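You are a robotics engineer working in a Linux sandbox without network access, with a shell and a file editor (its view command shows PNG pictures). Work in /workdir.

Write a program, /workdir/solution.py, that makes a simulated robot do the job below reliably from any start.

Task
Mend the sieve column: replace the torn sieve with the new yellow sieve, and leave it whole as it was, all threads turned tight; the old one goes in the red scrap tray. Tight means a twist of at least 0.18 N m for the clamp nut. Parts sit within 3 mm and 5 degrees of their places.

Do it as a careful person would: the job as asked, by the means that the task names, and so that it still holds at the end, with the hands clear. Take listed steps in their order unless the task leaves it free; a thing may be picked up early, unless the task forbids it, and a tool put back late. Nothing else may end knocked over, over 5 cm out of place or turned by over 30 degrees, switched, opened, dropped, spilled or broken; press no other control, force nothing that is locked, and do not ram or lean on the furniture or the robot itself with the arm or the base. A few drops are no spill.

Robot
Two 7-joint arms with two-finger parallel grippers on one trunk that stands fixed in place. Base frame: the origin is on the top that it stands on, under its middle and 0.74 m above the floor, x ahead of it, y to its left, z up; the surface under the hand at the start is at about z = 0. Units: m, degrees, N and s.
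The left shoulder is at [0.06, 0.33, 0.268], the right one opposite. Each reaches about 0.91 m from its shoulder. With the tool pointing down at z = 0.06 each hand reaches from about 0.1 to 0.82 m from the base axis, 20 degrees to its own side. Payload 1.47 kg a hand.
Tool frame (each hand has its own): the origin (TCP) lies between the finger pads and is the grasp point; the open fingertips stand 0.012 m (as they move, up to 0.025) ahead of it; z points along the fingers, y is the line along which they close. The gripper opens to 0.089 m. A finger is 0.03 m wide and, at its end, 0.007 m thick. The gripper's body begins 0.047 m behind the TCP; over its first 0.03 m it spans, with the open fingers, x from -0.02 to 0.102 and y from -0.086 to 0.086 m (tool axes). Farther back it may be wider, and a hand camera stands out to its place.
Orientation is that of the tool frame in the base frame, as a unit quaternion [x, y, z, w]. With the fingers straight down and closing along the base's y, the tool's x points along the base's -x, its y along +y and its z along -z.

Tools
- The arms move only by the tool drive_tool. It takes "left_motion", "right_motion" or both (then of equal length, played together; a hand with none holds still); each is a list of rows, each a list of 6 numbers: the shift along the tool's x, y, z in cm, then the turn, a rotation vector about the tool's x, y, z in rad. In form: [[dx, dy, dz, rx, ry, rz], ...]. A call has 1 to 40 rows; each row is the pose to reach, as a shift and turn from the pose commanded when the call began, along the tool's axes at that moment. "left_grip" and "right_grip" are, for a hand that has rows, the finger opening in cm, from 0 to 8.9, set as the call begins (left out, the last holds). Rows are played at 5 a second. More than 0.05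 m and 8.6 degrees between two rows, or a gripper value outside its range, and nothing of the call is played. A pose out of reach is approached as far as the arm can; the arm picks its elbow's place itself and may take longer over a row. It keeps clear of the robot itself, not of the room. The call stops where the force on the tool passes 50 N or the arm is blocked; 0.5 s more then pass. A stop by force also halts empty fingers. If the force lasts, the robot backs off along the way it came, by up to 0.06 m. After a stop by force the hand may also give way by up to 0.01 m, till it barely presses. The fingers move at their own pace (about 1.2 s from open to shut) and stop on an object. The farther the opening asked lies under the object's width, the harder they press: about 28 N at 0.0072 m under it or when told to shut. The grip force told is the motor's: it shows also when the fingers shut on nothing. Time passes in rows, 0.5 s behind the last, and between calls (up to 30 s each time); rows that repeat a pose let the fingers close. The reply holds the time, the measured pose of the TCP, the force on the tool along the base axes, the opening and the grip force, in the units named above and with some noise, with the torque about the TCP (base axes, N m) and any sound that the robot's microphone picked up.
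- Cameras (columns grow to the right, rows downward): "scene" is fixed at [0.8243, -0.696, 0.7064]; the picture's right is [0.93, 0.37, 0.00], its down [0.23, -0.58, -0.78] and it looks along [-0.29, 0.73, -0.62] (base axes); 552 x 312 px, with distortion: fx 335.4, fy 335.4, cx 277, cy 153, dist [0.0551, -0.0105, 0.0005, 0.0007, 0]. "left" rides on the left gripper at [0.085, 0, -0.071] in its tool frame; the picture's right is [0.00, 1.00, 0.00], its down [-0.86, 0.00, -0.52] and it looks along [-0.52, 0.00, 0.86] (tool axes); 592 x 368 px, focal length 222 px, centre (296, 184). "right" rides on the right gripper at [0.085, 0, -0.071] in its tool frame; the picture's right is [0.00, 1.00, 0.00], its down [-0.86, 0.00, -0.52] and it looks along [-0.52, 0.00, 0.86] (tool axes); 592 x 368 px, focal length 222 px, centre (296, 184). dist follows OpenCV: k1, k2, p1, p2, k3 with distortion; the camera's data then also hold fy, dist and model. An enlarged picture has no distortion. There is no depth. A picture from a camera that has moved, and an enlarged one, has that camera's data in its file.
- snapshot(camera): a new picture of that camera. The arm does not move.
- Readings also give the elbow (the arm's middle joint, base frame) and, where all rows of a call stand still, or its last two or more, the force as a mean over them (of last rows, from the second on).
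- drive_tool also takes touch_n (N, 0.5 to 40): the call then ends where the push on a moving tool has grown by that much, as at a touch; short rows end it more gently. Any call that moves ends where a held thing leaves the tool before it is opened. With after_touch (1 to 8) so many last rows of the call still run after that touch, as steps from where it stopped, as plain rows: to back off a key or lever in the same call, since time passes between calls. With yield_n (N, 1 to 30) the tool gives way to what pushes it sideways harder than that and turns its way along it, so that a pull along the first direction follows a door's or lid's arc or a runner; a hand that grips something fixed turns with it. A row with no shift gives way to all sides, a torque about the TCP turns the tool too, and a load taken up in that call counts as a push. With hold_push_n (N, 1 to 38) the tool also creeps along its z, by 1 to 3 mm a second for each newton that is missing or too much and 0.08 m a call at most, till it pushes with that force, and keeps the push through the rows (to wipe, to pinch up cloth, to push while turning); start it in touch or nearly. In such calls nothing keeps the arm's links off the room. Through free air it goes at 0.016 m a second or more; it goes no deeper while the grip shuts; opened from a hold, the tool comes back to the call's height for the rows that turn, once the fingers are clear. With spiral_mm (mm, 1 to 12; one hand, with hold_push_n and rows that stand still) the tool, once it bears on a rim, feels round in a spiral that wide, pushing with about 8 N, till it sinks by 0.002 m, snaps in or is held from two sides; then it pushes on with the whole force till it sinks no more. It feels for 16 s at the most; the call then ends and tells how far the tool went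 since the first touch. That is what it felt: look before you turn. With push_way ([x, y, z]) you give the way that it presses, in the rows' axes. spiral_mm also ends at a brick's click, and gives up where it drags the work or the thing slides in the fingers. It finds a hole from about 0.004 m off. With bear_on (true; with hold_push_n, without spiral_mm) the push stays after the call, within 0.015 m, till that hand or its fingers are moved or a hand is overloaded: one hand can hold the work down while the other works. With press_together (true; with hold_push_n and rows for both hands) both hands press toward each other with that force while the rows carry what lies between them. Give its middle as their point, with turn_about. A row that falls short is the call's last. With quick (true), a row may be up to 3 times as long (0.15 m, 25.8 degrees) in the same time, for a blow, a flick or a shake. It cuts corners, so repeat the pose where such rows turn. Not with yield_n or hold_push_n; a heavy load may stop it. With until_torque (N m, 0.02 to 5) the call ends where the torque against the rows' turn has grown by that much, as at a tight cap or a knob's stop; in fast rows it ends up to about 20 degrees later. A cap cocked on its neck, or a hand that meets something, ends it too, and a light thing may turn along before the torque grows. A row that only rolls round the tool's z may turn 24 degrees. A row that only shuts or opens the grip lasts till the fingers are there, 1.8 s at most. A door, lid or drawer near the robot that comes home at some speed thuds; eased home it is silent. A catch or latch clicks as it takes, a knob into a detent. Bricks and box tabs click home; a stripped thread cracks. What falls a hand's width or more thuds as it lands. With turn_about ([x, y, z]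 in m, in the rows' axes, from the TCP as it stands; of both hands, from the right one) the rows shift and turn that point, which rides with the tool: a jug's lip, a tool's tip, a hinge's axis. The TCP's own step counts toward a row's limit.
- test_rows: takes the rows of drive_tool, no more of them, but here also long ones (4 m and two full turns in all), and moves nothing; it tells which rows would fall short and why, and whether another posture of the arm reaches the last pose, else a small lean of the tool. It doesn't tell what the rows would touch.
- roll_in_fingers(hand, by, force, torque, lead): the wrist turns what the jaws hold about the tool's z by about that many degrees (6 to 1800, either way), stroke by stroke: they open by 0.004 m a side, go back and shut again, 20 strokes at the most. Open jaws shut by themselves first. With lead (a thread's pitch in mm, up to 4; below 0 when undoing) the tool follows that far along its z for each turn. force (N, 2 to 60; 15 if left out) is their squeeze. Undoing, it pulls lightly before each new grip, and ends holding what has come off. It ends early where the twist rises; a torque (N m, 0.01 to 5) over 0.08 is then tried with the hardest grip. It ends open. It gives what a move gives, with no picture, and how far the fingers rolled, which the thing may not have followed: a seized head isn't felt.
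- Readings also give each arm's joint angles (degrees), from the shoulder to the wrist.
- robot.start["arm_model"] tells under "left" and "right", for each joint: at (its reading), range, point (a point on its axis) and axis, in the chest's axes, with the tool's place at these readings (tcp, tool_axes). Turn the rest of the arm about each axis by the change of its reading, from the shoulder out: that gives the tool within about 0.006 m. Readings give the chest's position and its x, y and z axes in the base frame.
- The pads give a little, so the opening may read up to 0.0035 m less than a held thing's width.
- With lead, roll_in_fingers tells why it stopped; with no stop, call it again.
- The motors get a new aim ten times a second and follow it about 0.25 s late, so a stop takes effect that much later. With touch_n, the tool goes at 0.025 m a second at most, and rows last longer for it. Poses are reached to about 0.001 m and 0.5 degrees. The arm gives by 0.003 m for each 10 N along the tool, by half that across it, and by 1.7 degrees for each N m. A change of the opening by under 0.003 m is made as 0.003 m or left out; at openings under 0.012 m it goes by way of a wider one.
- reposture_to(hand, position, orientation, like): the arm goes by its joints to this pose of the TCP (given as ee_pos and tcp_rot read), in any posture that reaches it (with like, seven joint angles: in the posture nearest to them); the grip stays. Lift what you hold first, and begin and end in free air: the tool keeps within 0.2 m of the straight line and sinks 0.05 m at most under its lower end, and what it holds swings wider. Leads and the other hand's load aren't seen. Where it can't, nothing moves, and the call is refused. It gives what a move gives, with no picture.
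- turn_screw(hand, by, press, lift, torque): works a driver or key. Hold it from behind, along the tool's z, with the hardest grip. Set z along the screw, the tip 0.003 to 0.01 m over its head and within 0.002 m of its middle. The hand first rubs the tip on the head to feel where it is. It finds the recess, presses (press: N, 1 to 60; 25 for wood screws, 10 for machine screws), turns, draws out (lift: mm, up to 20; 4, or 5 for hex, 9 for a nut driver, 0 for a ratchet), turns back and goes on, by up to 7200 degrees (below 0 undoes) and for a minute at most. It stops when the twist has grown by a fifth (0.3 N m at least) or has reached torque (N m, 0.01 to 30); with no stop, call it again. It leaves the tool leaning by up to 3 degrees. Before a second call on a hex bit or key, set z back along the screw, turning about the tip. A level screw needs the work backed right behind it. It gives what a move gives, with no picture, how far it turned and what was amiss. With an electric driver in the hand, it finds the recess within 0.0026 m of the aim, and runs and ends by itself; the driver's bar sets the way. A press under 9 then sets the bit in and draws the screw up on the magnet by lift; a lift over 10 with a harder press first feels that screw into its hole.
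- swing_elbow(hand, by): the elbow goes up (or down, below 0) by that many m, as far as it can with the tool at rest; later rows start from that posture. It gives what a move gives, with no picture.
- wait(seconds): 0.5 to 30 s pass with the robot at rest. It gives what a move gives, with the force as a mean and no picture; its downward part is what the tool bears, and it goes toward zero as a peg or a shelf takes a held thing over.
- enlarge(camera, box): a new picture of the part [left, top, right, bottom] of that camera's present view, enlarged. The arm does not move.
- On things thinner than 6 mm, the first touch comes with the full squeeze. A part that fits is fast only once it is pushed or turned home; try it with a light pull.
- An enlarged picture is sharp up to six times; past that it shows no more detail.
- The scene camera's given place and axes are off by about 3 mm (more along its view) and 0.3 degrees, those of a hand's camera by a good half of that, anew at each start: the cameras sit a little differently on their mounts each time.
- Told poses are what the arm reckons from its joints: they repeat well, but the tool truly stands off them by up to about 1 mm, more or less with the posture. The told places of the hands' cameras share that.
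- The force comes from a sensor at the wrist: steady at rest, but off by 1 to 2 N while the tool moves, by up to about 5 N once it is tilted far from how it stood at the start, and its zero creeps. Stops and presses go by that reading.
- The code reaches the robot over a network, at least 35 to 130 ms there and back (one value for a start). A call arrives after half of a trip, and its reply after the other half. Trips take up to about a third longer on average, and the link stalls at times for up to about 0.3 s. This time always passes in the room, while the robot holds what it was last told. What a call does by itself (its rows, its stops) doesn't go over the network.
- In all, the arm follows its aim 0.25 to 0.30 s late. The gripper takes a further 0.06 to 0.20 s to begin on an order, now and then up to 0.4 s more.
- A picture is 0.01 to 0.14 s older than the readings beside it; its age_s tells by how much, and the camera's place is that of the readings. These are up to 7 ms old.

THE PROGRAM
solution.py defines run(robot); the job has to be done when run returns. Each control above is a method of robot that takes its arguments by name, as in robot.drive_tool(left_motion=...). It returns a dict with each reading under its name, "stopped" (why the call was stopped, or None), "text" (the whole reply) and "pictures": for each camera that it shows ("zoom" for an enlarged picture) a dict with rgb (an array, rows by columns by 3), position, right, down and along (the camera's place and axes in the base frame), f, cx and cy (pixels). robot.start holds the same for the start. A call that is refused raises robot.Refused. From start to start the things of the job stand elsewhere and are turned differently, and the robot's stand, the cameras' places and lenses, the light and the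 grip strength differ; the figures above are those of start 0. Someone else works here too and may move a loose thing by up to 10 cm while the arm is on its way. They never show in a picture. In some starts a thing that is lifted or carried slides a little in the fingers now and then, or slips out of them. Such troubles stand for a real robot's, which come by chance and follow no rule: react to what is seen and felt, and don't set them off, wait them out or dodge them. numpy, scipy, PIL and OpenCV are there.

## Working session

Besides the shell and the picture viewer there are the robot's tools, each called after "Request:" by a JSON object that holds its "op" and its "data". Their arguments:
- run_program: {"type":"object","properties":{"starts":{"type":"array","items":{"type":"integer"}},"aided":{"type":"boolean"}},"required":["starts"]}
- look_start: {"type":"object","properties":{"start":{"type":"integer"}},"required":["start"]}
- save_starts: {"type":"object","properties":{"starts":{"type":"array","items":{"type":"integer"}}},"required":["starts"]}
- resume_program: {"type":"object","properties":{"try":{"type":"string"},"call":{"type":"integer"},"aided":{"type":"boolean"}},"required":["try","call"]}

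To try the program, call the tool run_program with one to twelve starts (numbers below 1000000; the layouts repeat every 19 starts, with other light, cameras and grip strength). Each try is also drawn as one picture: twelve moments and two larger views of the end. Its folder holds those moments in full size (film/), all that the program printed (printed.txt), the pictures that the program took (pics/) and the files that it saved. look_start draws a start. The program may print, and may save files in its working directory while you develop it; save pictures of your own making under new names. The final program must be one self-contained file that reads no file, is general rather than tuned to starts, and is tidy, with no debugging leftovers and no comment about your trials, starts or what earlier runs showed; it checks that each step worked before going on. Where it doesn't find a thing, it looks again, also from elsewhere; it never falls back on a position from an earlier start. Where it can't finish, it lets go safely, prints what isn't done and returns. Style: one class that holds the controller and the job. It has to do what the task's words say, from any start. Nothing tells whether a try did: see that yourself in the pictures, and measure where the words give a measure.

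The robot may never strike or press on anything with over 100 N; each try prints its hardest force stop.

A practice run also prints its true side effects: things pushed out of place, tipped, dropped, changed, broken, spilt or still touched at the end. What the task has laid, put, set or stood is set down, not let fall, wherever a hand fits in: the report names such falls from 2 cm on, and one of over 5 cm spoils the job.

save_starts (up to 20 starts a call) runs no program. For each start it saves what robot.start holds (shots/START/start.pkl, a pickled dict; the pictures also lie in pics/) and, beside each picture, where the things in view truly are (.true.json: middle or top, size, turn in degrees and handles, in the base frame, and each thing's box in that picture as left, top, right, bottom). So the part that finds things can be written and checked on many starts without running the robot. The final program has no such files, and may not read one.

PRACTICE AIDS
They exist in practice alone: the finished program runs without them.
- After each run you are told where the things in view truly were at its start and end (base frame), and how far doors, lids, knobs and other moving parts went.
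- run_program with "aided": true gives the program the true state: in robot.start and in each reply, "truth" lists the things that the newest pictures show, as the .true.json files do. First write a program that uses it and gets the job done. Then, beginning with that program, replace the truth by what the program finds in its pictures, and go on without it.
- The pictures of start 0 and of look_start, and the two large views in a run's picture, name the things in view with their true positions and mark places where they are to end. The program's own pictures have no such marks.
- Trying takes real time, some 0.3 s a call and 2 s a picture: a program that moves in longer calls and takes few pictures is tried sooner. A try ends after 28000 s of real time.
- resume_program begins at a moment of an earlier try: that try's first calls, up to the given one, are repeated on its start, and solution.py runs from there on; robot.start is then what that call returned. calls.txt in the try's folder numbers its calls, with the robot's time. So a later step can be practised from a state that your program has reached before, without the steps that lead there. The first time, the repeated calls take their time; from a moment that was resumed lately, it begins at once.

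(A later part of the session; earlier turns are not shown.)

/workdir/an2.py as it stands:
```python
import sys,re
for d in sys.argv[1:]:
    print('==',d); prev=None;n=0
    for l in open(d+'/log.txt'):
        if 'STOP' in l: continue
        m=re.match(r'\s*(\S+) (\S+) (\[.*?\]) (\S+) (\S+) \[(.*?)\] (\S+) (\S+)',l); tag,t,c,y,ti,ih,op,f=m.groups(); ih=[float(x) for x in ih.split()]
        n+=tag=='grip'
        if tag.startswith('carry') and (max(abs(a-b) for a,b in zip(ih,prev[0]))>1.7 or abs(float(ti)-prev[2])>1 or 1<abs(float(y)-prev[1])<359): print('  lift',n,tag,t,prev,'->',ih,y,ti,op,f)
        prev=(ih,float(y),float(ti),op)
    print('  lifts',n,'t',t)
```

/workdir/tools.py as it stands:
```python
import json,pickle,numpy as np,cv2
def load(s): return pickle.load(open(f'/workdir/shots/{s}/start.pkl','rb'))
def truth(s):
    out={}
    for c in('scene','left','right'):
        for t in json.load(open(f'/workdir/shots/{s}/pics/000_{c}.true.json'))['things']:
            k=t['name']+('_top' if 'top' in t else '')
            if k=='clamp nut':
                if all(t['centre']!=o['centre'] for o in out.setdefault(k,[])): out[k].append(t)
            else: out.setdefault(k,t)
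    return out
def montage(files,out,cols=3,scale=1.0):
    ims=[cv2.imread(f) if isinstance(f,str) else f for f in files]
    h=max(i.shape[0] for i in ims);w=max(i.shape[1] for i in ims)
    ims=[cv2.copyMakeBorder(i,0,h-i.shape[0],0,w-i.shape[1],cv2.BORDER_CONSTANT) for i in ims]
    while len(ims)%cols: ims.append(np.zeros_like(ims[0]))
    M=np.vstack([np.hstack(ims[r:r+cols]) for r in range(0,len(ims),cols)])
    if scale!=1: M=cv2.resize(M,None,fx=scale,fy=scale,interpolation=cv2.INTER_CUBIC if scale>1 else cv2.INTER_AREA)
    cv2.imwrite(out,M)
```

Request:
{"op": "run_program", "data": {"starts": [24,27,30,20], "aided": true}}

```text
start 24: the program ran to its end; ended at 223 s after 242 calls; force stops 0; side effects: none; picture: runs/012_start24/film.png
truly, at the start (base frame, m): sieve clamp middle [0.56, 0.015, 0.091], turned 132.0 degrees; white fines pan middle [0.56, 0.015, 0.029], turned 132.0 degrees; blue sieve middle [0.56, 0.015, 0.053], turned 132.0 degrees; green sieve middle [0.56, 0.015, 0.077], turned 132.0 degrees; yellow sieve middle [0.549, 0.315, 0.021], turned 93.0 degrees; red sieve middle [0.56, 0.015, 0.125], turned 132.0 degrees; sieve cover middle [0.56, 0.015, 0.146], turned 132.0 degrees; clamp bar middle [0.56, 0.015, 0.164], turned 132.0 degrees; clamp nut middle [0.604, -0.034, 0.179], turned 132.0 degrees; clamp nut middle [0.516, 0.064, 0.179], turned 132.0 degrees; torn sieve middle [0.56, 0.015, 0.101], turned 132.0 degrees; red scrap tray top [0.529, -0.271, 0.004], turned 104.0 degrees; leaflet middle [0.218, -0.017, 0.133], turned 84.0 degrees; drying pan middle [0.31, -0.315, 0.012], turned -79.0 degrees; red scrap tray middle [0.529, -0.271, 0.015], turned 104.0 degrees
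truly, at the end (base frame, m): sieve clamp middle [0.56, 0.015, 0.091], turned 132.0 degrees; white fines pan middle [0.56, 0.015, 0.029], turned 132.0 degrees; blue sieve middle [0.56, 0.015, 0.053], turned 132.0 degrees; green sieve middle [0.56, 0.015, 0.077], turned 132.0 degrees; yellow sieve middle [0.548, 0.313, 0.021], turned 94.0 degrees; red sieve middle [0.56, 0.015, 0.125], turned 132.0 degrees; sieve cover middle [0.56, 0.015, 0.146], turned 132.0 degrees; clamp bar middle [0.56, 0.015, 0.164], turned 132.0 degrees; clamp nut middle [0.604, -0.034, 0.179], turned 132.0 degrees; clamp nut middle [0.516, 0.064, 0.179], turned 132.0 degrees; torn sieve middle [0.56, 0.015, 0.101], turned 132.0 degrees; red scrap tray top [0.529, -0.271, 0.004], turned 104.0 degrees; sieve board middle [0.511, 0.349, 0.007], turned 93.0 degrees; leaflet middle [0.218, -0.017, 0.133], turned 84.0 degrees; drying pan middle [0.31, -0.315, 0.012], turned -79.0 degrees; red scrap tray middle [0.529, -0.271, 0.015], turned 104.0 degrees

start 27: the program ran to its end; ended at 220 s after 235 calls; force stops 0; side effects: none; picture: runs/012_start27/film.png
truly, at the start (base frame, m): sieve clamp middle [0.489, -0.108, 0.091], turned 99.0 degrees; white fines pan middle [0.489, -0.108, 0.029], turned 99.0 degrees; blue sieve middle [0.489, -0.108, 0.053], turned 99.0 degrees; green sieve middle [0.489, -0.108, 0.077], turned 99.0 degrees; yellow sieve middle [0.557, 0.296, 0.021], turned 90.0 degrees; red sieve middle [0.489, -0.108, 0.125], turned 99.0 degrees; sieve cover middle [0.489, -0.108, 0.146], turned 99.0 degrees; clamp bar middle [0.489, -0.108, 0.164], turned 99.0 degrees; clamp nut middle [0.499, -0.174, 0.179], turned 99.0 degrees; clamp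 nut middle [0.479, -0.043, 0.179], turned 99.0 degrees; torn sieve middle [0.489, -0.108, 0.101], turned 99.0 degrees; red scrap tray top [0.511, -0.31, 0.004], turned 93.0 degrees; leaflet middle [0.246, -0.001, 0.133], turned 94.0 degrees; drying pan middle [0.31, -0.315, 0.012], turned -79.0 degrees; red scrap tray middle [0.511, -0.31, 0.015], turned 93.0 degrees; support block middle [0.169, -0.475, 0.015], turned 178.0 degrees
truly, at the end (base frame, m): sieve clamp middle [0.489, -0.108, 0.091], turned 99.0 degrees; white fines pan middle [0.489, -0.108, 0.029], turned 99.0 degrees; blue sieve middle [0.489, -0.108, 0.053], turned 99.0 degrees; green sieve middle [0.489, -0.108, 0.077], turned 99.0 degrees; yellow sieve middle [0.555, 0.291, 0.021], turned 102.0 degrees; red sieve middle [0.489, -0.108, 0.125], turned 99.0 degrees; sieve cover middle [0.489, -0.108, 0.146], turned 99.0 degrees; clamp bar middle [0.489, -0.108, 0.164], turned 99.0 degrees; clamp nut middle [0.499, -0.174, 0.179], turned 99.0 degrees; clamp nut middle [0.479, -0.043, 0.179], turned 99.0 degrees; torn sieve middle [0.489, -0.108, 0.101], turned 99.0 degrees; red scrap tray top [0.511, -0.31, 0.004], turned 93.0 degrees; sieve board middle [0.519, 0.332, 0.007], turned 90.0 degrees; drying pan middle [0.31, -0.315, 0.012], turned -79.0 degrees; red scrap tray middle [0.511, -0.31, 0.015], turned 93.0 degrees; leaflet middle [0.246, -0.001, 0.133], turned 94.0 degrees

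start 30: the program ran to its end; ended at 233 s after 237 calls; force stops 0; side effects: none; picture: runs/012_start30/film.png
truly, at the start (base frame, m): sieve clamp middle [0.459, -0.075, 0.091], turned 22.0 degrees; white fines pan middle [0.459, -0.075, 0.029], turned 22.0 degrees; blue sieve middle [0.459, -0.075, 0.053], turned 22.0 degrees; green sieve middle [0.459, -0.075, 0.077], turned 22.0 degrees; yellow sieve middle [0.532, 0.305, 0.021], turned 86.0 degrees; red sieve middle [0.459, -0.075, 0.125], turned 22.0 degrees; sieve cover middle [0.459, -0.075, 0.146], turned 22.0 degrees; clamp bar middle [0.459, -0.075, 0.164], turned 22.0 degrees; clamp nut middle [0.397, -0.099, 0.179], turned 22.0 degrees; clamp nut middle [0.52, -0.05, 0.179], turned 22.0 degrees; torn sieve middle [0.459, -0.075, 0.101], turned 22.0 degrees; red scrap tray top [0.536, -0.313, 0.004], turned 101.0 degrees; leaflet middle [0.224, -0.028, 0.133], turned 87.0 degrees; drying pan middle [0.31, -0.315, 0.012], turned -79.0 degrees
truly, at the end (base frame, m): sieve clamp middle [0.459, -0.075, 0.091], turned 22.0 degrees; white fines pan middle [0.459, -0.075, 0.029], turned 22.0 degrees; blue sieve middle [0.459, -0.075, 0.053], turned 22.0 degrees; green sieve middle [0.459, -0.075, 0.077], turned 22.0 degrees; yellow sieve middle [0.474, 0.304, 0.021], turned 79.0 degrees; red sieve middle [0.459, -0.075, 0.125], turned 22.0 degrees; sieve cover middle [0.459, -0.075, 0.146], turned 22.0 degrees; clamp bar middle [0.459, -0.075, 0.164], turned 22.0 degrees; clamp nut middle [0.397, -0.099, 0.179], turned 22.0 degrees; clamp nut middle [0.52, -0.05, 0.179], turned 22.0 degrees; torn sieve middle [0.459, -0.075, 0.101], turned 22.0 degrees; red scrap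 tray top [0.536, -0.313, 0.004], turned 101.0 degrees; sieve board middle [0.498, 0.343, 0.007], turned 86.0 degrees; leaflet middle [0.224, -0.028, 0.133], turned 87.0 degrees; drying pan middle [0.31, -0.315, 0.012], turned -79.0 degrees

start 20: the program ran to its end; ended at 228 s after 242 calls; force stops 0; side effects: none; picture: runs/012_start20/film.png
truly, at the start (base frame, m): sieve clamp middle [0.535, 0.098, 0.091], turned 138.0 degrees; white fines pan middle [0.535, 0.098, 0.029], turned 138.0 degrees; blue sieve middle [0.535, 0.098, 0.053], turned 138.0 degrees; green sieve middle [0.535, 0.098, 0.077], turned 138.0 degrees; yellow sieve middle [0.508, 0.324, 0.021], turned 90.0 degrees; red sieve middle [0.535, 0.098, 0.125], turned 138.0 degrees; sieve cover middle [0.535, 0.098, 0.146], turned 138.0 degrees; clamp bar middle [0.535, 0.098, 0.164], turned 138.0 degrees; clamp nut middle [0.584, 0.053, 0.179], turned 138.0 degrees; clamp nut middle [0.486, 0.142, 0.179], turned 138.0 degrees; torn sieve middle [0.535, 0.098, 0.101], turned 138.0 degrees; red scrap tray top [0.493, -0.278, 0.004], turned 85.0 degrees; leaflet middle [0.21, 0.023, 0.133], turned 97.0 degrees; drying pan middle [0.26, -0.265, 0.012], turned -79.0 degrees; red scrap tray middle [0.493, -0.278, 0.015], turned 85.0 degrees; sieve board middle [0.47, 0.36, 0.007], turned 90.0 degrees
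truly, at the end (base frame, m): sieve clamp middle [0.535, 0.098, 0.091], turned 138.0 degrees; white fines pan middle [0.535, 0.098, 0.029], turned 138.0 degrees; blue sieve middle [0.535, 0.098, 0.053], turned 138.0 degrees; green sieve middle [0.535, 0.098, 0.077], turned 138.0 degrees; yellow sieve middle [0.51, 0.322, 0.021], turned 90.0 degrees; red sieve middle [0.535, 0.098, 0.125], turned 138.0 degrees; sieve cover middle [0.535, 0.098, 0.146], turned 138.0 degrees; clamp bar middle [0.535, 0.098, 0.164], turned 138.0 degrees; clamp nut middle [0.584, 0.053, 0.179], turned 138.0 degrees; clamp nut middle [0.486, 0.142, 0.179], turned 138.0 degrees; torn sieve middle [0.535, 0.098, 0.101], turned 138.0 degrees; red scrap tray top [0.493, -0.278, 0.004], turned 85.0 degrees; sieve board middle [0.472, 0.36, 0.007], turned 90.0 degrees; leaflet middle [0.21, 0.023, 0.133], turned 97.0 degrees; drying pan middle [0.26, -0.265, 0.012], turned -79.0 degrees; red scrap tray middle [0.493, -0.278, 0.015], turned 85.0 degrees
```

```bash
cd /workdir; python3 an2.py runs/012_*
```

```text
== runs/012_start20
  lifts 12 t 223.9
== runs/012_start24
  lifts 12 t 218.8
== runs/012_start27
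  lift 2 carry2 30.8 ([-0.2, -0.5, 6.1], 90.0, 0.0, '0.06') -> [-0.1, -0.2, 5.1] 95.0 0 0.0597 26.4
  lift 8 carry1 139.8 ([-0.1, -0.3, 6.8], 96.0, 0.0, '0.0597') -> [-0.4, -0.0, 9.2] 100.0 0 0.0592 0.0
  lift 9 carry1 158.4 ([0.4, -0.0, 6.5], 101.0, 0.0, '0.0589') -> [-0.7, -0.5, 11.9] 101.0 1 0.0589 27.8
  lift 10 carry2 179.1 ([-0.4, -0.5, 6.1], 101.0, 0.0, '0.0589') -> [4.6, 4.5, 66.0] 102.0 0 0.0444 0.8
  lifts 12 t 215.0
== runs/012_start30
  lift 5 carry3 92.6 ([1.2, 0.2, 6.3], 85.0, 0.0, '0.0596') -> [0.1, 3.0, 66.1] 79.0 0 0.0444 1.3
  lifts 12 t 228.1
```

```bash
cd /workdir
ls runs/011_start19/pics/*.png | head -24 | xargs -n1 basename | tr '\n' ' '; python3 -c "
from tools import *;import glob
L=[]
for s in (19,23,26,29):
    f=sorted(glob.glob(f'runs/011_start{s}/pics/*.png'))[3:]
    hand=[x for x in f if 'left' in x or 'right' in x]; z=[x for x in f if 'zoom' in x]
    L+=[hand[0],hand[1],z[1],z[7]]
montage(L,'v/m.png',4,.7)"
```

```text
000_left.png 000_right.png 000_scene.png 001_zoom.png 003_left.png 005_right.png 006_scene.png 010_right.png 011_zoom.png 012_zoom.png 015_right.png 016_zoom.png 017_zoom.png 020_zoom.png 023_zoom.png 024_scene.png 029_left.png 030_zoom.png 033_left.png 034_zoom.png 036_left.png 037_zoom.png 038_scene.png 041_scene.png 
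```

View /workdir/v/m.png

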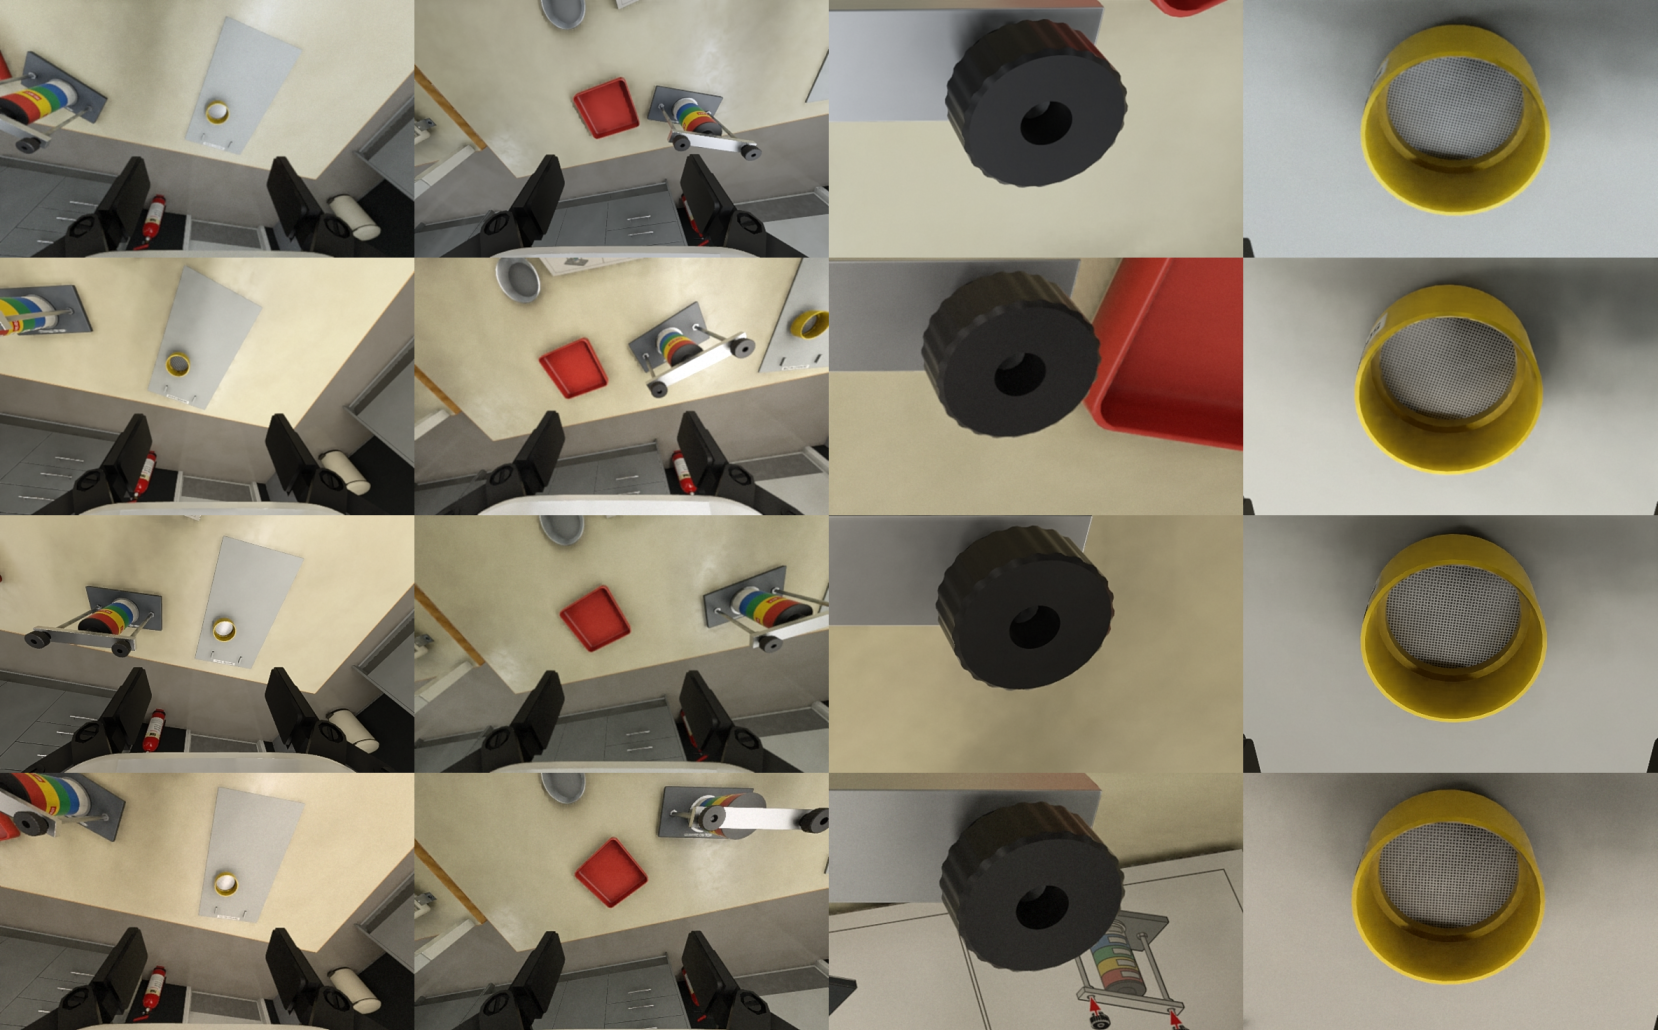

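```bash
cd /workdir && ls && cat core0.py && cat tools.py && cat e1.py
```

```text
an2.py
core0.py
e1.py
e2.py
pics
runs
shots
solution.py
start0
tools.py
v
import numpy as np, cv2, pickle
from scipy.spatial.transform import Rotation as Rot
np.set_printoptions(precision=4,suppress=True,linewidth=160)
def down(yaw):
    return Rot.from_euler('z',yaw,degrees=True).as_matrix()@np.diag([-1.,1,-1])
class C:
    def __init__(s,robot):
        s.r=robot; s.last=robot.start; s.cmd={}; s.n=0; s.quiet=False
        for h in('left','right'): s.cmd[h]=s.pose(h)
        s.truth=robot.start.get('truth')
    def pose(s,h):
        return np.array(s.last[h+'_ee_pos']),Rot.from_quat(s.last[h+'_tcp_rot']).as_matrix()
    def call(s,name,**k):
        r=getattr(s.r,name)(**k); s.n+=1
        if 'time' in r and 'left_ee_pos' in r: s.last=r
        return r
    def show(s,h,tag=''):
        r=s.last; p,R=s.pose(h)
        e=Rot.from_matrix(s.cmd[h][1].T@R).as_rotvec(degrees=True)
        if s.quiet and not r['stopped']: return
        print(tag,s.n,p,'e',np.round((p-s.cmd[h][0])*1e3,1),np.round(e,1),'F',r[h+'_contact_force'],'T',r[h+'_torque'],'op',r[h+'_opening'],r[h+'_finger_force'],'q7',r[h+'_joint angles'][6],(r['stopped'] or '')[:90])
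    def extra(s,r):
        print('   >>',' | '.join(l for l in r['text'].split('\n') if not l.startswith(('left_','right_','chest','time'))))
    def move(s,h,p=None,R=None,step=.04,ang=8,grip=None,hold=0,tag='',**k):
        p0,R0=s.cmd[h]
        p=p0 if p is None else np.array(p,float); R=R0 if R is None else R
        d=R0.T@(p-p0); w=Rot.from_matrix(R0.T@R).as_rotvec()
        n=int(max(1,np.ceil(np.linalg.norm(d)/step),np.ceil(np.degrees(np.linalg.norm(w))/ang)))
        rows=[list(np.r_[d*100*i/n,w*i/n]) for i in range(1,n+1)]
        rows+= [rows[-1]]*hold
        k[h+'_motion']=[[float(x) for x in r] for r in rows]
        if grip is not None: k[h+'_grip']=grip*100
        r=s.call('drive_tool',**k)
        s.cmd[h]=(p,R)
        s.show(h,tag or 'move')
        if r['stopped']:
            u=p-p0; t=(s.pose(h)[0]-p0)@u/max(u@u,1e-12); s.cmd[h]=(p0+u*t,R)
        if 'sound' in r['text'] or 'hear' in r['text']: s.extra(r)
        return r
    def thing(s,name):
        return [t for t in s.truth if t['name']==name and 'centre' in t]
    def zoom(s,cam,P,half):
        if cam=='scene': c=s.r.start['pictures']['scene']; o,r,d,a=c['position'],c['right'],c['down'],c['along']; f,cx,cy=c['f'],c['cx'],c['cy']
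        else:
            p,R=s.pose(cam); o=p+R@[.085,0,-.071]; r=R@[0,1,0]; d=R@[-.857,0,-.515]; a=R@[-.515,0,.857]; f,cx,cy=221.8,296,184
        v=np.array(P)-o; u=cx+f*(v@r)/(v@a); w=cy+f*(v@d)/(v@a); hh=half*f/(v@a)
        W,H=(552,312) if cam=='scene' else (592,368)
        b=[max(0,u-hh*W/H),max(0,w-hh),min(W,u+hh*W/H),min(H,w+hh)]
        return s.call('enlarge',camera=cam,box=[int(round(x)) for x in b])
    def roll(s,h,deg,dz,grip=None,pre=0,step=24,tag='roll',post=0,**k):
        """deg>0: tighten (about tool z); dz along the tool's z"""
        p0,R0=s.cmd[h]; n=int(np.ceil(abs(deg)/step))
        rows=[[0.]*6]*pre+[[0,0,dz*100*i/n,0,0,float(np.radians(deg)*i/n)] for i in range(1,n+1)]
        rows+=[rows[-1]]*post
        k[h+'_motion']=rows
        if grip is not None: k[h+'_grip']=grip*100
        r=s.call('drive_tool',**k)
        s.cmd[h]=(p0+R0[:,2]*dz,R0@Rot.from_euler('z',deg,degrees=True).as_matrix())
        s.show(h,tag)
        if r['stopped']:
            Rm=s.pose(h)[1]; a=np.arctan2(Rm[1,1],Rm[0,1]); s.cmd[h]=(np.r_[p0[:2],s.pose(h)[0][2]],down(np.degrees(a)-90)); s.extra(r)
        if 'sound' in r['text'] or 'hear' in r['text']: s.extra(r)
        return r
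    def tr(s,names,P=(.5,.1,.1)):
        z=s.call('snapshot',camera='scene'); s.truth=z['truth']
        print('   TRUTH',[(t['name'],t['centre'],t['yaw'],t['tilt']) for t in z['truth'] if t['name'] in names and 'centre' in t])
    def undo(s,h,n,y0=10):
        s.quiet=True
        s.move(h,[n[0],n[1],.25],down(y0),grip=.042)
        s.move(h,[n[0],n[1],.199],step=.02,hold=2)
        ops=[]
        for i in range(10):
            r=s.roll(h,-290,-.00125*290/360,grip=0,pre=5); ops.append((r[h+'_opening'],r[h+'_finger_force']))
            if i>=7:
                p=s.cmd[h][0].copy()
                r=s.move(h,p+[0,0,.004],step=.001,touch_n=4,tag='pull')
                if not r['stopped']: break
                s.move(h,p)
            s.roll(h,290,0,grip=.042,pre=4,tag='back')
        s.quiet=False; print(ops)
        s.move(h,s.cmd[h][0]+[0,0,.03],step=.005)
        s.roll(h,250,0)
    def setdown(s,h,xy,z,yaw,op):
        s.move(h,[xy[0],xy[1],s.cmd[h][0][2]],down(yaw))
        s.move(h,[xy[0],xy[1],z+.012])
        s.move(h,[xy[0],xy[1],z-.006],step=.002,touch_n=3,tag='touch')
        s.move(h,grip=op,hold=3)
        s.move(h,s.cmd[h][0]+[0,0,.05])
import json,pickle,numpy as np,cv2
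def load(s): return pickle.load(open(f'/workdir/shots/{s}/start.pkl','rb'))
def truth(s):
    out={}
    for c in('scene','left','right'):
        for t in json.load(open(f'/workdir/shots/{s}/pics/000_{c}.true.json'))['things']:
            k=t['name']+('_top' if 'top' in t else '')
            if k=='clamp nut':
                if all(t['centre']!=o['centre'] for o in out.setdefault(k,[])): out[k].append(t)
            else: out.setdefault(k,t)
    return out
def montage(files,out,cols=3,scale=1.0):
    ims=[cv2.imread(f) if isinstance(f,str) else f for f in files]
    h=max(i.shape[0] for i in ims);w=max(i.shape[1] for i in ims)
    ims=[cv2.copyMakeBorder(i,0,h-i.shape[0],0,w-i.shape[1],cv2.BORDER_CONSTANT) for i in ims]
    while len(ims)%cols: ims.append(np.zeros_like(ims[0]))
    M=np.vstack([np.hstack(ims[r:r+cols]) for r in range(0,len(ims),cols)])
    if scale!=1: M=cv2.resize(M,None,fx=scale,fy=scale,interpolation=cv2.INTER_CUBIC if scale>1 else cv2.INTER_AREA)
    cv2.imwrite(out,M)
import json
SH={'left':np.array([.06,.33]),'right':np.array([.06,-.33])}
def run(robot):
    c=C(robot); c.quiet=True
    log=open('log.txt','w')
    yaw={'left':0.,'right':360.}
    def bear(h,p): return np.degrees(np.arctan2(p[1]-SH[h][1],p[0]-SH[h][0]))
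    def go(h,p,y=None,grip=None,step=.04,**k):
        p=np.array(p,float); p0,R0=c.cmd[h]
        if y is None: y=yaw[h]
        y=(y-bear(h,p))%360+bear(h,p)
        n=int(max(1,np.ceil(np.linalg.norm(p-p0)/step),np.ceil(abs(y-yaw[h])/8.4)))
        rows=[[*map(float,R0.T@(p-p0)*100*i/n),0,0,float(-np.radians(y-yaw[h])*i/n)] for i in range(1,n+1)]
        if grip is not None: k[h+'_grip']=grip*100
        r=c.call('drive_tool',**{h+'_motion':rows},**k)
        c.cmd[h]=(p,down(y)); yaw[h]=y
        if r['stopped']:
            print('STOP',r['time'],r['stopped'],r[h+'_opening'],file=log); c.cmd[h]=(c.pose(h)[0],down(y))
        print('go',h,p,round(y),'err',np.round((c.pose(h)[0]-p)*1e3,1),r[h+'_joint angles'],r[h+'_elbow'],file=log)
        return r
    seen={}
    def watch(tag,z=None):
        z=z or c.call('snapshot',camera='scene')
        for t in z['truth']:
            if 'centre' not in t or t['name']=='clamp nut': continue
            o=seen.get(t['name'])
            if o and np.linalg.norm(np.subtract(o['centre'],t['centre']))>.004 and t['name']!='yellow sieve': print('MOVED',tag,t['name'],o['centre'],t['centre'],o['yaw'],t['yaw'],file=log)
            seen[t['name']]=t
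        y=seen['yellow sieve']; p,R=c.pose('left')
        print('Y',tag,c.last['time'],y['centre'],y['yaw'],y['tilt'],'inhand',np.round(R.T@(y['centre']-p)*1e3,1),round((y['yaw']-yaw['left'])%360),c.last['left_opening'],file=log)
    watch('start',robot.start)
    col=np.array(seen['sieve clamp']['centre']); cy=seen['sieve clamp']['yaw']
    ax=np.array([np.cos(np.radians(cy)),np.sin(np.radians(cy)),0])
    nuts=[np.r_[col[:2],.19]+s*.066*ax for s in(-1,1)]
    c.zoom('scene',col,.12)
    go('left',[.47,.24,.33],15); c.call('snapshot',camera='left')
    go('right',[.47,-.24,.33],-15); c.call('snapshot',camera='right')
    watch('over')
    h='left' if max(np.linalg.norm(n[:2]-SH['left']) for n in nuts)<max(np.linalg.norm(n[:2]-SH['right']) for n in nuts) else 'right'
    o='left' if h=='right' else 'right'
    go(o,[.32,np.sign(SH[o][1])*.42,.34],bear(o,[.32,np.sign(SH[o][1])*.42])+(40 if o=='left' else -40))
    for k in(90,-90):
        go(h,[col[0],col[1],.26],cy+k); c.call('snapshot',camera=h)
        for n in nuts: c.zoom(h,n,.022)
    n=min(nuts,key=lambda n:np.linalg.norm(n[:2]-SH[h]))
    for k in(90,270):
        go(h,[n[0],n[1],.235],bear(h,n)+k); c.zoom(h,n,.022)
    watch('col')
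    if h=='right': go(h,[.32,-.42,.34],-70)
    h='left'
    Y=np.array(seen['yellow sieve']['centre'])
    go(h,[Y[0],Y[1],.3],90,grip=.085)
    for k in(100,180,270):
        go(h,[Y[0],Y[1],.11],k); z=c.call('snapshot',camera=h); watch('hover',z); Y=np.array(seen['yellow sieve']['centre']); c.zoom(h,[Y[0],Y[1],.03],.042)
    for i in range(5):
        watch('pre'); y=seen['yellow sieve']; Y=np.array(y['centre'])
        if y['tilt']>5 or Y[2]<0: break
        go(h,[Y[0],Y[1],.1],90); watch('pre2')
        if np.linalg.norm(np.subtract(seen['yellow sieve']['centre'],Y))>.004: continue
        r=go(h,[Y[0],Y[1],Y[2]+.014],step=.02,touch_n=8)
        c.move(h,grip=0,hold=5); watch('grip')
        if i==0: c.zoom(h,[Y[0],Y[1],.03],.045)
        for j,p in enumerate(([Y[0],Y[1],.08],[Y[0],Y[1],.25],[.45,.2,.25],[Y[0],Y[1],.2],[Y[0],Y[1],Y[2]+.022])):
            r=go(h,p,step=.025); 
            if j in(0,2,4) or r['stopped']: watch('carry%d'%j)
            if r['stopped']: c.call('snapshot',camera=h); print(r['text'],file=log); break
        else: go(h,[Y[0],Y[1],Y[2]+.008],step=.003,touch_n=3)
        c.move(h,grip=.085,hold=4)
        go(h,np.r_[c.cmd[h][0][:2],max(.1,c.cmd[h][0][2])])
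    watch('end'); log.close()
```

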